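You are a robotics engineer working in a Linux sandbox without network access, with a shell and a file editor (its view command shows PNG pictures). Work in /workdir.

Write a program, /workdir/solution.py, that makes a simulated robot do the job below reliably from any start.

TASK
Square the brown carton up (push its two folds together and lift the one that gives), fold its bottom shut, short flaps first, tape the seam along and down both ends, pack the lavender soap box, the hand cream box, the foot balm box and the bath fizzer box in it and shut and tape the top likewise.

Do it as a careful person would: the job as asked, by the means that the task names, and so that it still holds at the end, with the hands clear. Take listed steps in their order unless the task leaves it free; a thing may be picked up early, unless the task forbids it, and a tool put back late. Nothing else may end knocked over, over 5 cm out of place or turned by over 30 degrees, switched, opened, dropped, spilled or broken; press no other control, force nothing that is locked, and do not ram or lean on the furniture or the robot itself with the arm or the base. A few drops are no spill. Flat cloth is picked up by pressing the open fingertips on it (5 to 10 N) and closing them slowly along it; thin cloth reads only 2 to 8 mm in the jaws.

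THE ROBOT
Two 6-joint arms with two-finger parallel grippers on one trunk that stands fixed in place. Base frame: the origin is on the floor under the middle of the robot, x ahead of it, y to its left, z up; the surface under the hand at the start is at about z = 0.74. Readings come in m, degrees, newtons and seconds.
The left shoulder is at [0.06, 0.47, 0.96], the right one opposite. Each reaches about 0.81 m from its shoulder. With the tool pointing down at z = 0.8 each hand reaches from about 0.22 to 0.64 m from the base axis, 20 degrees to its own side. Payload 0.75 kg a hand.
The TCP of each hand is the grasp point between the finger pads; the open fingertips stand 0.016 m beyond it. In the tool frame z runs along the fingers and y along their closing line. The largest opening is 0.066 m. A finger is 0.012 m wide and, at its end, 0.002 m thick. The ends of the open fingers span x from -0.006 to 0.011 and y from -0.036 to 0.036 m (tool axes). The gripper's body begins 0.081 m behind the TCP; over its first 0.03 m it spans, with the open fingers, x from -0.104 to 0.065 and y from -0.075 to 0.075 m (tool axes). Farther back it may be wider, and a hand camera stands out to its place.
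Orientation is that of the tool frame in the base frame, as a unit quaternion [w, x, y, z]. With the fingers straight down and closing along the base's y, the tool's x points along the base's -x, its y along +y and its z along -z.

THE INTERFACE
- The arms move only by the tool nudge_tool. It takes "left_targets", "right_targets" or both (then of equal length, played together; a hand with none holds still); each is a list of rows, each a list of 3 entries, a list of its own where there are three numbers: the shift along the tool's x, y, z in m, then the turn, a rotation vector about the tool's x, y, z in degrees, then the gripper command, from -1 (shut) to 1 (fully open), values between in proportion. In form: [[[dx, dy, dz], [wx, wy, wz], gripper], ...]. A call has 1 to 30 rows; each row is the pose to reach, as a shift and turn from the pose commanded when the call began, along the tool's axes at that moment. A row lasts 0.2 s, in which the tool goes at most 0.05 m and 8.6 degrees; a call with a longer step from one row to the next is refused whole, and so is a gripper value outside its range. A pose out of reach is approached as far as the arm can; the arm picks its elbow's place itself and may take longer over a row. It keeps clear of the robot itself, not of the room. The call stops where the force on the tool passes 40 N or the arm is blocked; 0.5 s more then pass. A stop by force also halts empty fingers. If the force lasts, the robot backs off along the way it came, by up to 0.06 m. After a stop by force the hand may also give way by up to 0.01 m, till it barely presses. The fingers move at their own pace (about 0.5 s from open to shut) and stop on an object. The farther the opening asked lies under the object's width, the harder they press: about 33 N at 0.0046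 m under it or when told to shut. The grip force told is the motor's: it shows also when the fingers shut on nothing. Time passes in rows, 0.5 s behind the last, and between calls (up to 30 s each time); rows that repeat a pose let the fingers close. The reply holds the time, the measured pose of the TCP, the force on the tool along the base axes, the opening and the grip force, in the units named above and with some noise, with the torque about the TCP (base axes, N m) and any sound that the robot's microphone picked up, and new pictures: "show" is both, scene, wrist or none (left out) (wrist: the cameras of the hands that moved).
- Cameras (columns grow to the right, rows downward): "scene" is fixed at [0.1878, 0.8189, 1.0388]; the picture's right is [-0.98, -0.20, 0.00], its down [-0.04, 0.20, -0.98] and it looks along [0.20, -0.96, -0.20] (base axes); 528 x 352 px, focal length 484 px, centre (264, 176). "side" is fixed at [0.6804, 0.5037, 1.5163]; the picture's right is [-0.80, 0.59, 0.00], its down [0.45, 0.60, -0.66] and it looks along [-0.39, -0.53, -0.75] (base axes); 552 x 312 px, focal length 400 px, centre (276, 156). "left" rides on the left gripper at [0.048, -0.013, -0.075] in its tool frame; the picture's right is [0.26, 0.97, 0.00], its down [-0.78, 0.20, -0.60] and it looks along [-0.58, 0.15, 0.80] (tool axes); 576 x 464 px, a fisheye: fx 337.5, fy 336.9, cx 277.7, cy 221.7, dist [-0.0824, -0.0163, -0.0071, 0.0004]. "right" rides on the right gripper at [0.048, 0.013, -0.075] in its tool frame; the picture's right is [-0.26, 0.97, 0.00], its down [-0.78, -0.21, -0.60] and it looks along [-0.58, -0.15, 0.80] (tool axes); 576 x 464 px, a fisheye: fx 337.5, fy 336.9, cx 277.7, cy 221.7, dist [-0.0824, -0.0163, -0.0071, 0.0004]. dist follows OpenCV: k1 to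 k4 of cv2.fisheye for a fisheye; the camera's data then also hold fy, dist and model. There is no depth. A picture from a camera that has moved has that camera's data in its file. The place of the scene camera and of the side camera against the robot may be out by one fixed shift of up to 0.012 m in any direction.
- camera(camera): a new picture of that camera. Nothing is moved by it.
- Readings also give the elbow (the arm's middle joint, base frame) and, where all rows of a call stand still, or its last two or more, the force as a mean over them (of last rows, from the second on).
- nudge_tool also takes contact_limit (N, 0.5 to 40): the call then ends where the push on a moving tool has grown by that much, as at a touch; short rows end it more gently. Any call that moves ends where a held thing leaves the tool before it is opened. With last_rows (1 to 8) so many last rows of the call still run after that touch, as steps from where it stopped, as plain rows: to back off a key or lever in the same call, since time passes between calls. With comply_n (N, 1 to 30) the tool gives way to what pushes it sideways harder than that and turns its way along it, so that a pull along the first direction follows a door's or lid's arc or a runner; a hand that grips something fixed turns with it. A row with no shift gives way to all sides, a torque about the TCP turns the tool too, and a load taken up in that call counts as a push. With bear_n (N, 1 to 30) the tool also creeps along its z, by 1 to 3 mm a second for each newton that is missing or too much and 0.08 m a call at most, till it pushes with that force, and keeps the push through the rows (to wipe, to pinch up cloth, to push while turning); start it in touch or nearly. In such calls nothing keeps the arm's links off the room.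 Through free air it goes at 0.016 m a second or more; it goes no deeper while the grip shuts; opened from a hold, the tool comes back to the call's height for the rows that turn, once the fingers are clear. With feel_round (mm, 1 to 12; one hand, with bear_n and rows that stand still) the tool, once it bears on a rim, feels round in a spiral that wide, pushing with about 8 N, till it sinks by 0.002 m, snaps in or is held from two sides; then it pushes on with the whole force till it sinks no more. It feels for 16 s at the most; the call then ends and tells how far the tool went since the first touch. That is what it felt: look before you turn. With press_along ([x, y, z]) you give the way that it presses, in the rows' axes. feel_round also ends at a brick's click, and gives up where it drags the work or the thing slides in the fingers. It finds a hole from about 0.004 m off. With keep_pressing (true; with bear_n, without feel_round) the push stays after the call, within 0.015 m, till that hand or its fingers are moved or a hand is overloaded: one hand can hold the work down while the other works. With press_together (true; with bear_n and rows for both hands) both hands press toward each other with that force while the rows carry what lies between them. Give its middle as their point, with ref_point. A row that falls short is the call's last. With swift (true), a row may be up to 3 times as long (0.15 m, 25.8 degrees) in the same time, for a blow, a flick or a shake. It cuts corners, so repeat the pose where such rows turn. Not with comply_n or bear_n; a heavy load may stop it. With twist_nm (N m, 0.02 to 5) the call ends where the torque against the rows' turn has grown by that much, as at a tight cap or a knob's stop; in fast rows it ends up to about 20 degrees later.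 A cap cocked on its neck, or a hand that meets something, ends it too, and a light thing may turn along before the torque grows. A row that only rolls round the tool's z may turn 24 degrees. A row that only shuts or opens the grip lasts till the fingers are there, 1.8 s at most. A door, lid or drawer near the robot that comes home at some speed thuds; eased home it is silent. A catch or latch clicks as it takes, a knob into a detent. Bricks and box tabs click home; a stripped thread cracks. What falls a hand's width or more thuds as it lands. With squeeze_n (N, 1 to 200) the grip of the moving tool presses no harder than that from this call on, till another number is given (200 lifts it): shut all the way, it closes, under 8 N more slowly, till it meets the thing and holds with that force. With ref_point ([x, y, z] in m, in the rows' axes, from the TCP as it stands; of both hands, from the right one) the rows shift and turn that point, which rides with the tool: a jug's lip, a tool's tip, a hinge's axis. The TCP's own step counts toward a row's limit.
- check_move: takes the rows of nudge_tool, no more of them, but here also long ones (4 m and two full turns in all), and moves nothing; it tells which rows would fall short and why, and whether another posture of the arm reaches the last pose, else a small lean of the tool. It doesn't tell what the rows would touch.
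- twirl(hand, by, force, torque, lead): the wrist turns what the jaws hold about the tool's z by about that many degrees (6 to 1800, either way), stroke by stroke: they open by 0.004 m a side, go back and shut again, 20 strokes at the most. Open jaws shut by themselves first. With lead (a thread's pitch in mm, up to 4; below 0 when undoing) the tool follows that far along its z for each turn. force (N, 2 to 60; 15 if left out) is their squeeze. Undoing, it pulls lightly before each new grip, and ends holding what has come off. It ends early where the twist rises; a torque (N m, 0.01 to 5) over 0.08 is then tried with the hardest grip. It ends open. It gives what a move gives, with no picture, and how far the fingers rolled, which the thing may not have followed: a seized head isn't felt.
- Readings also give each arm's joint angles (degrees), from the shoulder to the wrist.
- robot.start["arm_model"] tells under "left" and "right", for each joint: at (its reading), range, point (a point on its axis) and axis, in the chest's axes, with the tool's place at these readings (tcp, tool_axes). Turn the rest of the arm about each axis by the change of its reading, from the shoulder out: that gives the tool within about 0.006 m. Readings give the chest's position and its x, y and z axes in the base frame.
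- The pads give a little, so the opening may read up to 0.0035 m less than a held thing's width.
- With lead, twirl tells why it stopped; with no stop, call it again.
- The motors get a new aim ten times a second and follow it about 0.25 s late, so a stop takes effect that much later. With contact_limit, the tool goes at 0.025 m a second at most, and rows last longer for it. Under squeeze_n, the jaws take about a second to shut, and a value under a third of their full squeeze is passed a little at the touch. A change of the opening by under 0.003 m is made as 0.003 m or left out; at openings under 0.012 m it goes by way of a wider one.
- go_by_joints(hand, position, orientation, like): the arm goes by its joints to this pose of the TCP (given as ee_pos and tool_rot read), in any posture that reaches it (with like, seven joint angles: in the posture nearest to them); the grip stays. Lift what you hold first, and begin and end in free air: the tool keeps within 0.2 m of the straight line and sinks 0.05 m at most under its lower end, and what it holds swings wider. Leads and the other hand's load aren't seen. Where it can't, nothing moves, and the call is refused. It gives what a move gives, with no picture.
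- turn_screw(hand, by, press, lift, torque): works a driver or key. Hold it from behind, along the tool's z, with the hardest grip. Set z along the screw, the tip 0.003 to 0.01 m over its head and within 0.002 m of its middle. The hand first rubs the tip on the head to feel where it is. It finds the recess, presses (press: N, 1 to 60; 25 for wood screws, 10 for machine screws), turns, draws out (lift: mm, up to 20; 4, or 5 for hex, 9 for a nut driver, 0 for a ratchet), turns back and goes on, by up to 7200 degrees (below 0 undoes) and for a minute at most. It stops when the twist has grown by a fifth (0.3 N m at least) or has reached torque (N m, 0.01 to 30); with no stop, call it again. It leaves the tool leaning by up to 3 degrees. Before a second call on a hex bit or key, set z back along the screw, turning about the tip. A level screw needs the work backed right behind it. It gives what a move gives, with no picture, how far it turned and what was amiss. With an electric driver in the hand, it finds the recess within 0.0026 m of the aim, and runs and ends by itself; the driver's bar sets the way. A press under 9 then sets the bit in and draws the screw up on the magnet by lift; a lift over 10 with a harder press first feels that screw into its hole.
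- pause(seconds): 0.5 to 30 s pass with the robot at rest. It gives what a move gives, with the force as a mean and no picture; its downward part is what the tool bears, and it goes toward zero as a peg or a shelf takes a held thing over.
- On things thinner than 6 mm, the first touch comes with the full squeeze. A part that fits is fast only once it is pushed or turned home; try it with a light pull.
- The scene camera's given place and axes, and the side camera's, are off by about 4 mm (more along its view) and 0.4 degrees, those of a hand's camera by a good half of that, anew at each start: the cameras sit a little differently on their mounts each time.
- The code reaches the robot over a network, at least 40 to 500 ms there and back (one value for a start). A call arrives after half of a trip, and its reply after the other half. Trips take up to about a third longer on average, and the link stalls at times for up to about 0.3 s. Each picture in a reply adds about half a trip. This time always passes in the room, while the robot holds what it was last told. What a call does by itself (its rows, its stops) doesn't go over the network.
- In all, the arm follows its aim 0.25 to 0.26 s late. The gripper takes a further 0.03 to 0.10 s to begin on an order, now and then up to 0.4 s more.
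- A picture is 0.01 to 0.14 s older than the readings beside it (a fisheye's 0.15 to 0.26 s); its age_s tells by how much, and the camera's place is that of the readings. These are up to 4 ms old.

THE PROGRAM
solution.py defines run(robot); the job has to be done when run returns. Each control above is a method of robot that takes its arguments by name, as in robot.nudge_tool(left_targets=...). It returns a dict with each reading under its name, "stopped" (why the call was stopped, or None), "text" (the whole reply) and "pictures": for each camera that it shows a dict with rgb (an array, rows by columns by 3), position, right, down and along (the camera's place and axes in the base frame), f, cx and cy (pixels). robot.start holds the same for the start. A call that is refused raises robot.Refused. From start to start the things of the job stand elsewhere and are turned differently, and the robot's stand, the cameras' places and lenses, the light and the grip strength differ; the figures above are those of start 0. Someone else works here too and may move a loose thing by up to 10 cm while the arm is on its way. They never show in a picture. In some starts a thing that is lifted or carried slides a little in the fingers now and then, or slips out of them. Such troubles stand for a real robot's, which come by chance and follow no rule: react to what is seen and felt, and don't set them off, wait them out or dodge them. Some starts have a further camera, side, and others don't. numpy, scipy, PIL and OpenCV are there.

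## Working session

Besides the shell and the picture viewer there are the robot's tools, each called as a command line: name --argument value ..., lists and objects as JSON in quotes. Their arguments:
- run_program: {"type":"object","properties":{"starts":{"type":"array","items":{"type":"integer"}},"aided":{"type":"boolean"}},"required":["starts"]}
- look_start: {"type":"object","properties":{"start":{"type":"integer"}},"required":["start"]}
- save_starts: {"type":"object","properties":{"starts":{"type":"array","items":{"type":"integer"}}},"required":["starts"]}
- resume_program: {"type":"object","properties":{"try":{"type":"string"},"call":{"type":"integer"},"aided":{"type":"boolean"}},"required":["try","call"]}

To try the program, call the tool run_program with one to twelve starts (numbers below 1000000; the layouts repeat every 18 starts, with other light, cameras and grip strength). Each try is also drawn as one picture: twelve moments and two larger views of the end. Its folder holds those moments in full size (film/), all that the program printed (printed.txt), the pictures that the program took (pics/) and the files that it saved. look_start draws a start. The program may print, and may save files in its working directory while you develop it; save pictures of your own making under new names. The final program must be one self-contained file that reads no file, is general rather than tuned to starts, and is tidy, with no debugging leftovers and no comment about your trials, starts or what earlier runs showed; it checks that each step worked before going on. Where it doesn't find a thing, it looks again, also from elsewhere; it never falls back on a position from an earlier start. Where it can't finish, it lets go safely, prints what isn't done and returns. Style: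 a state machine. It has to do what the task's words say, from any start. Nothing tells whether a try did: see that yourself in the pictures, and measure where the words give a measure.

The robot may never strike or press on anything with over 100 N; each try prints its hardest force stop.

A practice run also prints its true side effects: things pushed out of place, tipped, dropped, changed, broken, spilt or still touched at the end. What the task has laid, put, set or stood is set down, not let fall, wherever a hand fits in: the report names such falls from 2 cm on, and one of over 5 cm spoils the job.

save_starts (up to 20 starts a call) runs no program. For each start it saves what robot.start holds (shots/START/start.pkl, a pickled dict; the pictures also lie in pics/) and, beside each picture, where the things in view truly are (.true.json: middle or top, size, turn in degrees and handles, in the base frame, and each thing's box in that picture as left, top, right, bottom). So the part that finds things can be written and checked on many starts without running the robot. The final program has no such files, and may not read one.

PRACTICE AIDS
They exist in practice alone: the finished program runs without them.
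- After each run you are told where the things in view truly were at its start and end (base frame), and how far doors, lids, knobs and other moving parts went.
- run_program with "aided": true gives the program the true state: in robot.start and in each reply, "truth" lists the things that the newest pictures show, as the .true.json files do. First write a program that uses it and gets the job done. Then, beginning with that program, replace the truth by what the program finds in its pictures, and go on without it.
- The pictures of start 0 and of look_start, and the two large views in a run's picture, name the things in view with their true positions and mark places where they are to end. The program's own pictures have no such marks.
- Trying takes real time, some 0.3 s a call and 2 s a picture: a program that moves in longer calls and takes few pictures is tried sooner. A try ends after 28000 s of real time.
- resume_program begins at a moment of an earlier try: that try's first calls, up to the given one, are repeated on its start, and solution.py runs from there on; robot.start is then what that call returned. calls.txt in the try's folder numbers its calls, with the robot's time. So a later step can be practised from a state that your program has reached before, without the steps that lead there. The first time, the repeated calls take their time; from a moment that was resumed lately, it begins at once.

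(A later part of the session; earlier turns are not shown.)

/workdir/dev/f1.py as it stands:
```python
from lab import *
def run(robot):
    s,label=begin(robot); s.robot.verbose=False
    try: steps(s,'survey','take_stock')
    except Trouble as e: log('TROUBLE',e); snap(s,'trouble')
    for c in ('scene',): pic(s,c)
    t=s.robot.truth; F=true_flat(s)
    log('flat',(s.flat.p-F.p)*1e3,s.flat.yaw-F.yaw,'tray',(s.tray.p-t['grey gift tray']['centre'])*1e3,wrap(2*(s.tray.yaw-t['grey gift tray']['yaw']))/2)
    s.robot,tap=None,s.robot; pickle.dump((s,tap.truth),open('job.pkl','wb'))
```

```bash
cd /workdir && wc -l src/*.py dev/lab.py dev/f1.py dev/dry.py
```

```text
   182 src/10_geometry.py
   241 src/20_motion.py
   153 src/25_space.py
   203 src/30_camera.py
    99 src/40_flat.py
    42 src/45_table.py
    93 src/50_views.py
    81 src/60_carton.py
   173 src/61_touches.py
   106 src/62_boxes.py
   102 src/65_gun.py
   268 src/70_bench.py
   389 src/80_job.py
   106 dev/lab.py
     9 dev/f1.py
    51 dev/dry.py
  2298 total
```

```bash
cd /workdir && cat src/00*.py src/10_geometry.py src/20_motion.py src/25_space.py
```

```text
import re
from collections import Counter, namedtuple
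from itertools import groupby, islice, product

import cv2
import numpy as np
from scipy.ndimage import map_coordinates
from scipy.optimize import least_squares, minimize
from scipy.spatial import cKDTree
from scipy.spatial.transform import Rotation

TABLE = 0.74
HANDS = ("left", "right")
OTHER = {"left": "right", "right": "left"}
RANDOM = np.random.default_rng(0)


class Trouble(Exception):
    """A step did not work and cannot be put right where it stands."""


def expect(condition, otherwise):
    if not condition:
        raise Trouble(otherwise)


# ---------------------------------------------------------------- geometry

def vec(*values):
    return np.array(values, float)


def unit(v):
    return v / np.linalg.norm(v, axis=-1, keepdims=True)


def wrap(angle):
    return (angle + 180) % 360 - 180


def cos_sin(angle):
    return np.cos(np.radians(angle)), np.sin(np.radians(angle))


def rot_x(angle):
    c, s = cos_sin(angle)
    return np.array([[1, 0, 0], [0, c, -s], [0, s, c]])


def rot_y(angle):
    c, s = cos_sin(angle)
    return np.array([[c, 0, s], [0, 1, 0], [-s, 0, c]])


def rot_z(angle):
    c, s = cos_sin(angle)
    return np.array([[c, -s, 0], [s, c, 0], [0, 0, 1]])


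def from_rotvec(v):
    return Rotation.from_rotvec(v, degrees=True).as_matrix()


def to_rotvec(R):
    return Rotation.from_matrix(R).as_rotvec(degrees=True)


class Pose:
    """A rigid placement. pose @ pose composes, pose @ points maps points."""

    def __init__(self, p=(0, 0, 0), R=None):
        self.p = np.array(p, float)
        self.R = np.eye(3) if R is None else R

    def __matmul__(self, other):
        if isinstance(other, Pose):
            return Pose(self.p + self.R @ other.p, self.R @ other.R)
        return self.p + np.asarray(other, float) @ self.R.T

    def inv(self):
        return Pose(-self.R.T @ self.p, self.R.T)

    def shifted(self, *shift):
        return Pose(self.p + np.ravel(shift), self.R)

    def toward(self, other, t):
        return Pose(self.p + t * (other.p - self.p), self.R @ from_rotvec(t * to_rotvec(self.R.T @ other.R)))

    def gap(self, other):
        """Distance and angle to another pose."""
        return np.linalg.norm(other.p - self.p), np.linalg.norm(to_rotvec(self.R.T @ other.R))

    @property
    def yaw(self):
        return bearing(self.R[:, 0])


class Touch(Pose):
    """The tool pose that brings a point of the tool to a place in a frame, where it is to push with a force."""

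    def __init__(self, frame, point, R, at, force=(0, 0, 0)):
        pose = frame @ placed(point, R, at)
        super().__init__(pose.p, pose.R)
        self.point, self.at, self.force = np.array(point, float), frame @ at, frame.R @ force


def on_table(x, y, yaw):
    return Pose((x, y, TABLE), rot_z(yaw))


def moved(place, x, y, yaw):
    """A place shifted over the table and turned about itself."""
    return Pose(place.p + (x, y, 0), rot_z(yaw) @ place.R)


def bearing(v):
    return np.degrees(np.arctan2(v[1], v[0]))


def aim(heading, tilt=0.0, roll=0.0):
    """Tool axes: fingers tilted from straight down toward a heading, then rolled about themselves."""
    return rot_z(heading) @ rot_y(-tilt) @ np.diag([-1.0, 1, -1]) @ rot_z(roll)


def placed(point, R, at):
    """The tool pose that brings a point of the tool to a place."""
    return Pose(np.array(at, float) - R @ np.array(point, float), R)


# -------------------------------------------------------------- kinematics

SHOULDER = {"left": vec(0.06, 0.47, 0.96), "right": vec(0.06, -0.47, 0.96)}
JOINT_SIGN = {"left": vec(-1, 1, 1, -1, 1, -1), "right": vec(1, 1, 1, 1, 1, 1)}
JOINT_RANGE = np.array([[-175, 175], [-104, 70], [2, 178], [-175, 175], [-105, 126], [-175, 175]], float)
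UPPER_ARM, FOREARM, HAND = vec(0.06, 0, 0.3), 0.3, 0.2


def links(hand, q):
    """Elbow, wrist and tool pose at these joint angles."""
    elbow = SHOULDER[hand] + rot_z(q[0]) @ rot_y(q[1]) @ UPPER_ARM
    forearm = rot_z(q[0]) @ rot_y(q[1] + q[2])
    wrist = elbow + FOREARM * forearm[:, 2]
    R = forearm @ rot_z(q[3]) @ rot_y(q[4]) @ rot_z(q[5])
    return elbow, wrist, Pose(wrist + HAND * R[:, 2], R)


def forward(hand, q):
    return links(hand, q)[2]


def inverse(hand, pose, near=None):
    """Joint angles for a tool pose, in the posture nearest to `near`; None if out of reach."""
    w = pose.p - HAND * pose.R[:, 2] - SHOULDER[hand]
    upper, span = np.linalg.norm(UPPER_ARM), np.linalg.norm(w)
    if not 0.05 < span < upper + FOREARM - 1e-3:
        return None
    crook = np.arctan2(UPPER_ARM[0], UPPER_ARM[2])
    at_shoulder = np.arccos((upper ** 2 + span ** 2 - FOREARM ** 2) / (2 * upper * span))
    at_elbow = np.arccos((upper ** 2 + FOREARM ** 2 - span ** 2) / (2 * upper * FOREARM))
    arm = np.degrees([np.arctan2(w[1], w[0]),
                      np.arctan2(np.hypot(w[0], w[1]), w[2]) - at_shoulder - crook,
                      np.pi - at_elbow + crook])
    M = (rot_z(arm[0]) @ rot_y(arm[1] + arm[2])).T @ pose.R
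    wrist = np.degrees([np.arctan2(M[1, 2], M[0, 2]), np.arccos(np.clip(M[2, 2], -1, 1)), np.arctan2(M[2, 1], -M[2, 0])])
    if near is None:
        return np.r_[arm, wrist]
    postures = [np.r_[arm, near[3:] + wrap(x - near[3:])] for x in (wrist, wrist * (1, -1, 1) + (180, 0, 180))]
    return min(postures, key=lambda q: np.abs(q - near).sum())


def joint_margin(q):
    """Degrees left to the nearest joint stop."""
    return -99.0 if q is None else min((q - JOINT_RANGE[:, 0]).min(), (JOINT_RANGE[:, 1] - q).min())


def gravity_load(hand, q):
    """The arm's own weight as torque about the shoulder and the elbow."""
    elbow, wrist, tool = links(hand, q)
    out = vec(*cos_sin(q[0]), 0)
    masses = [(0.8, (SHOULDER[hand] + elbow) / 2), (0.7, (elbow + wrist) / 2), (0.9, wrist + 0.08 * tool.R[:, 2])]
    return (9.8 * sum(m * (c - SHOULDER[hand]) @ out for m, c in masses),
            9.8 * sum(m * (c - elbow) @ out for m, c in masses[1:]))


# ------------------------------------------------------------------ motion

ROW_TIME, ROW_SHIFT, ROW_TURN = 0.2, 0.04, 6.5
STRAIGHT_WRIST = 14
OPEN, SHUT = 0.066, 0.0
FINGERTIP = vec(0.004, 0, 0.016)
NO_LOAD = np.zeros((0, 3))
JOINT_STIFFNESS = vec(1.25, 4.0, 3.5, 0.7, 1.5, 0.5)  # N m a degree


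class Arm:
    """One arm. Poses are true ones; `errors` tells how the motors' readings differ from them."""

    def __init__(self, hand, reply):
        self.hand = hand
        self.errors = np.zeros(15)
        self.reply = reply
        self.sent = self.read_pose()
        self.opening = OPEN
        self.holds, self.load = None, NO_LOAD
        self.trim = np.zeros(6)
        self.drift = np.zeros(6)
        self.gains = np.ones(3)
        self.lens = View(reply["pictures"][hand], self)
        self.q = self.joints()

    def read_pose(self):
        w, x, y, z = self.reply[self.hand + "_tool_rot"]
        return Pose(self.reply[self.hand + "_ee_pos"], Rotation.from_quat([x, y, z, w]).as_matrix())

    def read_joints(self):
        told = np.delete(self.reply[self.hand + "_joint angles"], 2) * JOINT_SIGN[self.hand]
        q = inverse(self.hand, self.read_pose(), told)
        return q if q is not None and np.abs(q - told).max() < 1 else told

    def joints(self):
        return self.read_joints() + self.errors[:6]

    def place(self, q):
        return forward(self.hand, q).shifted(self.errors[6:9])

    def solve(self, pose, near=None):
        return inverse(self.hand, pose.shifted(-self.errors[6:9]), near)

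    @property
    def pose(self):
        """Where the tool is."""
        return self.place(self.joints())

    @property
    def target(self):
        """Where the tool was last asked to be."""
        return self.place(self.q)

    @property
    def width(self):
        return self.reply[self.hand + "_width"]

    @property
    def force(self):
        return np.array(self.reply[self.hand + "_ft_force"])

    def miss(self, touch):
        """From where a touch should be to where that point of the tool is."""
        return self.pose @ touch.point - touch.at

    def slopes(self, q, point):
        """How a point of the tool moves with each joint, in m a radian."""
        return np.array([self.place(q + e) @ point - self.place(q) @ point for e in 0.01 * np.eye(6)]) / np.radians(0.01)

    def give(self, q, force, point):
        """How far the soft joints have to be overdriven to push with this force at a point of the tool."""
        return self.slopes(q, point) @ force / JOINT_STIFFNESS

    def stiffness(self, point):
        """The force it takes to displace a point of the tool, in N a metre."""
        slopes = self.slopes(self.q, point)
        return np.linalg.inv(slopes.T @ (np.radians(1 / JOINT_STIFFNESS)[:, None] * slopes))

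    def pushing(self, pose):
        """The pose to ask for so that the tool pushes as a touch demands."""
        q = self.solve(pose, self.q) if isinstance(pose, Touch) else None
        return pose if q is None else self.place(q + self.give(q, pose.force, pose.point))

    def lag(self, q):
        """How far the joints are expected to rest from their command, by weight and friction."""
        shoulder, elbow = gravity_load(self.hand, q)
        sag = vec(0, 0.09 * shoulder - 0.05, -0.07 * elbow, 0.3, 0.2, -0.1)
        friction = vec(0.05, 0.15 + 0.05 * abs(shoulder), 0.2, 0.1, 0.15, 0.1)
        return sag - friction * self.drift

    def command(self, q):
        """The pose to send so that the joints come to q."""
        self.drift = np.clip(self.drift + (q - self.q) / 0.25, -1, 1)
        self.q = q
        return forward(self.hand, q - self.errors[:6] - self.lag(q) + self.trim)

    def astray(self):
        """Whether the tool is farther from its command than soft joints can explain."""
        distance, angle = self.read_pose().gap(self.sent)
        return distance > 0.07 or angle > 14

    def halted(self, sent):
        """Take over the pose at which a call was stopped."""
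        self.sent = sent
        q = inverse(self.hand, sent, self.read_joints())
        q = (self.read_joints() if q is None else q) + self.errors[:6] - self.trim
        self.q = q + self.lag(q)


class Rig:
    """The two arms and their cameras."""

    def __init__(self, robot):
        self.robot = robot
        self.arms = {hand: Arm(hand, robot.start) for hand in HANDS}
        self.left, self.right = self.arms["left"], self.arms["right"]

    def call(self, name, **arguments):
        reply = getattr(self.robot, name)(**arguments)
        for arm in self.arms.values():
            if arm.hand + "_ee_pos" in reply:
                arm.reply = reply
        return reply

    def wait(self, seconds=0.5):
        self.call("pause", seconds=seconds)

    def look(self, hand):
        """A picture from a hand's camera, taken when the hand has come to rest."""
        self.wait()
        return View(self.call("camera", camera=hand)["pictures"][hand], self.arms[hand])

    def play(self, tracks, **options):
        """Run rows of (joints, opening) for one or both hands. Returns why it stopped, or None."""
        count = len(next(iter(tracks.values())))
        for first in range(0, count, 24):
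            rows, sent = {}, {}
            for hand, track in tracks.items():
                arm, part = self.arms[hand], track[first:first + 24]
                sent[hand] = [arm.sent] + [arm.command(q) for q, _ in part]
                steps = [arm.sent.inv() @ pose for pose in sent[hand][1:]]
                rows[hand + "_targets"] = [[s.p.tolist(), to_rotvec(s.R).tolist(), float(np.clip(2 * w / OPEN - 1, -1, 1))]
                                           for s, (_, w) in zip(steps, part)]
                arm.sent, arm.opening = sent[hand][-1], part[-1][1]
            reply = self.call("nudge_tool", **rows, **options)
            stopped = reply["stopped"]
            if not stopped and any(self.arms[hand].astray() for hand in tracks):
                stopped = "a row fell short"
            if stopped:
                for hand in tracks:
                    self.arms[hand].halted(self.stopped_at(self.arms[hand], sent[hand], reply["text"]))
                return stopped
        return None

    @staticmethod
    def stopped_at(arm, poses, text):
        """The commanded pose after a stop: the measured one, or the point on the rows' line nearest to it."""
        here = arm.read_pose()
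        row = re.search(r"in row (\d+)", text)
        if "on the row's line" not in text or not row:
            return here
        poses, nearest = poses[:int(row.group(1)) + 1], []
        for a, b in zip(poses, poses[1:]):
            step = b.p - a.p
            nearest.append(a.toward(b, np.clip((here.p - a.p) @ step / (step @ step + 1e-12), 0, 1)))
        return min(nearest, key=lambda pose: np.linalg.norm(pose.p - here.p))

    def move(self, left=None, right=None, speed=0.12, turn=30.0, hold=0, opening=None, **options):
        """Straight lines through poses (one, or a list) for one or both hands, in step with each other."""
        paths = {hand: list(map(self.arms[hand].pushing, path if isinstance(path, list) else [path]))
                 for hand, path in zip(HANDS, (left, right)) if path is not None}
        tracks = {hand: [] for hand in paths}
        last = {hand: self.arms[hand].target for hand in paths}
        for k in range(max(map(len, paths.values()))):
            goal = {hand: path[min(k, len(path) - 1)] for hand, path in paths.items()}
            distance, angle = np.max([last[hand].gap(goal[hand]) for hand in paths], axis=0)
            count = max(1, int(np.ceil(max(distance / min(speed * ROW_TIME, ROW_SHIFT * 0.8),
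                                           angle / min(turn * ROW_TIME, ROW_TURN)) - 1e-3)))
            for hand, track in tracks.items():
                arm = self.arms[hand]
                for i in range(count):
                    q = arm.solve(last[hand].toward(goal[hand], (i + 1) / count), track[-1][0] if track else arm.q)
                    if joint_margin(q - arm.errors[:6] if q is not None else None) < 0:
                        raise Trouble(f"the {hand} hand cannot reach {np.round(goal[hand].p, 3)}")
                    track.append((q, arm.opening if opening is None else opening))
            last = goal
        return self.play({hand: track + track[-1:] * hold for hand, track in tracks.items()}, **options)

    def swing(self, hand, postures, pace=1.0):
        """Go by the joints through these postures. Rows cannot be trusted near a straight wrist, so that is skipped."""
        arm, track = self.arms[hand], []
        last = arm.q
        for q in postures:
            fine = [arm.place(last + (q - last) * t) for t in np.linspace(0, 1, 9)]
            distance, angle = 8 * np.max([a.gap(b) for a, b in zip(fine, fine[1:])], axis=0)
            count = int(np.ceil(max(distance / (ROW_SHIFT * 0.8), angle / ROW_TURN, np.abs(q - last).max() / 8, 1) / pace))
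            track += [last + (q - last) * (i + 1) / count for i in range(count)]
            last = q
        for straight, part in groupby(track, lambda q: abs(q[4] - arm.errors[4]) < STRAIGHT_WRIST):
            part = list(part)
            stopped = (self.jump(hand, part[-1]) if straight or abs(arm.q[4] - arm.errors[4]) < 4
                       else self.play({hand: [(q, arm.opening) for q in part]}))
            if stopped:
                return stopped
        return None

    def grip(self, hand, opening, hold=4, **options):
        return self.play({hand: [(self.arms[hand].q, opening)] * hold}, **options)

    def settle(self, *hands, within=0.0015):
        """In free air: trim the command till the tool rests where it was asked to."""
        for _ in range(4):
            off = [self.arms[hand] for hand in hands]
            off = [arm for arm in off if np.any(np.array(arm.pose.gap(arm.target)) > (within, 0.7))]
            if not off:
                return
            for arm in off:
                arm.trim = np.clip(arm.trim + 0.8 * (arm.q - arm.joints()), -2.5, 2.5)
            self.play({arm.hand: [(arm.q, arm.opening)] * 2 for arm in off})

    def jump(self, hand, q):
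        """In free air: let the robot go to a posture near by. This also makes the commanded pose known again."""
        arm = self.arms[hand]
        start, arm.trim = arm.q, np.zeros(6)
        goal = arm.command(q)
        x, y, z, w = Rotation.from_matrix(goal.R).as_quat()
        like = np.insert((q - arm.errors[:6]) * JOINT_SIGN[hand], 2, 0)
        try:
            reply = self.call("go_by_joints", hand=hand, position=goal.p.tolist(),
                              orientation=[float(v) for v in (w, x, y, z)], like=like.tolist())
        except self.robot.Refused:
            count = 2 + int(np.abs(q - start).max() / 2)
            return self.play({hand: [(between, arm.opening) for between in np.linspace(start, q, count)]})
        arm.sent = goal
        if reply["stopped"] or np.abs(arm.joints() - q).max() > 10:
            arm.halted(arm.read_pose())
            return reply["stopped"] or "the arm took another posture"
        return None


# --------------------------------------------------------------- free space

def block_points(low, high, spacing=0.025):
    """Points on the faces of a block."""
    axes = [np.linspace(a, b, 2 + int((b - a) / spacing)) for a, b in zip(low, high)]
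    points = np.stack(np.meshgrid(*axes), -1).reshape(-1, 3)
    return points[np.any((points == low) | (points == high), axis=1)]


def corners_of(low, high):
    return np.array(list(product(*zip(low, high))), float)


class Block:
    """An obstacle: a block between two corners in a frame."""

    def __init__(self, frame, low, high):
        self.to_local, self.low, self.high = frame.inv(), np.array(low, float), np.array(high, float)

    def distance(self, points):
        local = self.to_local @ points
        beyond = np.maximum(self.low - local, local - self.high)
        return (np.linalg.norm(np.maximum(beyond, 0), axis=-1) + np.minimum(beyond.max(-1), 0)).min()


TABLE_TOP = Block(Pose(), (-1, -2, 0), (2, 2, TABLE))
STAND = Block(Pose(), (-0.4, -0.62, 0), (0.165, 0.62, 0.83))
HAND_BODY = np.vstack([block_points(*corners) for corners in (
    ((-0.017, -0.075, -0.1), (0.026, 0.075, -0.072)), ((0.03, -0.022, -0.085), (0.065, 0.022, -0.065)),
    ((-0.104, -0.03, -0.125), (-0.05, 0.03, -0.083)), ((-0.035, -0.035, -0.2), (0.035, 0.035, -0.1)))])


def hand_points(opening):
    """Points on a hand with its fingers this far apart, in the tool frame."""
    finger = [(x, side * (opening / 2 + y), z)
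              for t in np.linspace(0, 1, 4) for x in (-0.002 - 0.023 * t, 0.010 + 0.022 * t)
              for y in (0, 0.002 + 0.022 * t) for z in [0.016 - 0.066 * t] for side in (-1, 1)]
    return np.vstack([finger, HAND_BODY])


def limb_points(arm, q):
    """Points on the middle line of the upper arm and the forearm."""
    elbow, wrist, _ = links(arm.hand, q)
    t = np.linspace(0, 1, 8)[:, None]
    return np.vstack([SHOULDER[arm.hand] + t[3:] * (elbow - SHOULDER[arm.hand]), elbow + t * (wrist - elbow)])


class Space:
    """What one arm, with what it carries, has to keep clear of."""

    def __init__(self, arm, blocks, points, other=None):
        self.arm, self.blocks, self.points = arm, blocks, points
        self.other = other and (cKDTree(other.target @ np.vstack([hand_points(other.opening), other.load])),
                                cKDTree(limb_points(other, other.q)))

    def room(self, q):
        """The least distance to anything at these joint angles."""
        if joint_margin(q) < 6:
            return -1.0
        hand, limbs = self.arm.place(q) @ self.points, limb_points(self.arm, q)
        gaps = [min(block.distance(hand), block.distance(limbs) - 0.035) for block in self.blocks]
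        gaps.append(np.hypot(*(hand[hand[:, 2] < 1.05] - SHOULDER[self.arm.hand])[:, :2].T).min(initial=1) - 0.09)
        gaps.append(np.linalg.norm(hand[::4, None] - limbs[None, :4], axis=-1).min() - 0.05)
        if self.other:
            for tree, thick in zip(self.other, (0.015, 0.05)):
                gaps += [tree.query(hand)[0].min() - thick, tree.query(limbs)[0].min() - thick - 0.035]
        return min(gaps)

    def passable(self, a, b, margins):
        """Whether the way by the joints from a to b keeps margins that may be less near its two ends."""
        count = 2 + int(np.abs(b - a).max() / 3)
        for t in sorted(np.linspace(0, 1, count), key=lambda t: abs(t - 0.5)):
            steps = np.array([t, 1 - t]) * (count - 1)
            if self.room(a + t * (b - a)) < min(0.025, *(np.array(margins) + 0.002 * steps)):
                return False
        return True

    def route(self, goal):
        """Postures that lead to the goal, or None."""
        arm, start = self.arm, self.arm.q

        def leaving(q, back, height):
            """Draw back along the fingers, then go up."""
            drawn = arm.place(q) @ Pose((0, 0, -back))
            return [arm.solve(drawn, q), arm.solve(drawn.shifted(0, 0, height), q)]

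        exits = ((0, 0), (0, 0.05), (0.03, 0), (0, 0.12), (0.03, 0.08), (0, 0.2))
        outs, ins = ([leaving(q, *exit) for exit in exits] for q in (start, goal))
        ways = [a + b[::-1] for a in outs for b in ins]
        ways += [outs[RANDOM.integers(5)] + [(start + goal) / 2 + RANDOM.normal(0, 22, 6) - (0, 20, 0, 0, 0, 0)]
                 + ins[RANDOM.integers(5)][::-1] for _ in range(200)]
        for way in ways:
            if any(q is None for q in way):
                continue
            stops = [start] + [q for q, before in zip(way + [goal], [start] + way) if np.abs(q - before).max() > 0.2]
            margins = [min(0.025, self.room(q) - 0.003) for q in stops]
            if min(margins) >= min(margins[0], margins[-1], 0.012) and all(
                    self.passable(*stops[i:i + 2], margins[i:i + 2]) for i in range(len(stops) - 1)):
                return stops[1:] or [goal]
        return None


def comfort(track):
    """How well postures keep off the joints' stops, a stretched elbow and a straight wrist: under 0 is too near."""
    if any(q is None for q in track) or np.abs(np.diff(track, axis=0)).max(initial=0) > 70:
        return -1.0
    return min(min((joint_margin(q) - 6) / 6, (q[2] - 22) / 16, (abs(q[4]) - 12) / 4) for q in track)


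def best_track(arm, poses):
    """The joint angles through a row of poses in the better of the wrist's two postures; None if neither will do."""
    q, tracks = arm.solve(poses[0]), []
    if q is None:
        return None
    for near in sorted((q, np.r_[q[:3], wrap(q[3] + 180), -q[4], wrap(q[5] + 180)]), key=lambda q: abs(q[3])):
        track = []
        for pose in poses:
            near = arm.solve(pose, near)
            if near is None:
                return None
            track.append(near)
        if comfort(track) >= 0:
            tracks.append(track)
    return max(tracks, key=lambda track: min(comfort(track), 1) - np.abs(track)[:, 3].max() / 90, default=None)


def by_distance(places, origin):
    return sorted(places, key=lambda place: np.linalg.norm(place.p - origin.p) + 0.002 * abs(wrap(place.yaw - origin.yaw)))


def easiest(options, ease):
    """The first option with an ease of 1 or more, else the one with the most; None if none is over 0."""
    best, most = None, 0
    for option in options:
        value = ease(option)
        if value >= 1:
            return option
        if value > most:
            best, most = option, value
    return best


def slide_way(start, goal, room):
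    """Places through which a thing can be slid from start to goal with room all round; None if there are none."""
    least = min(0.012, room(start) - 0.004, room(goal) - 0.004)
    for spread in np.linspace(0, 0.07, 150):
        stops = [start, moved(start.toward(goal, RANDOM.uniform(0, 1) ** 2), *RANDOM.normal(0, spread, 2), 0), goal]
        way = [a.toward(b, t) for a, b in zip(stops, stops[1:]) for t in np.linspace(0, 1, 6)[1:]]
        if all(room(place) > least for place in way):
            return way
    return Nonecat: 'src/00*.py': No such file or directory
```

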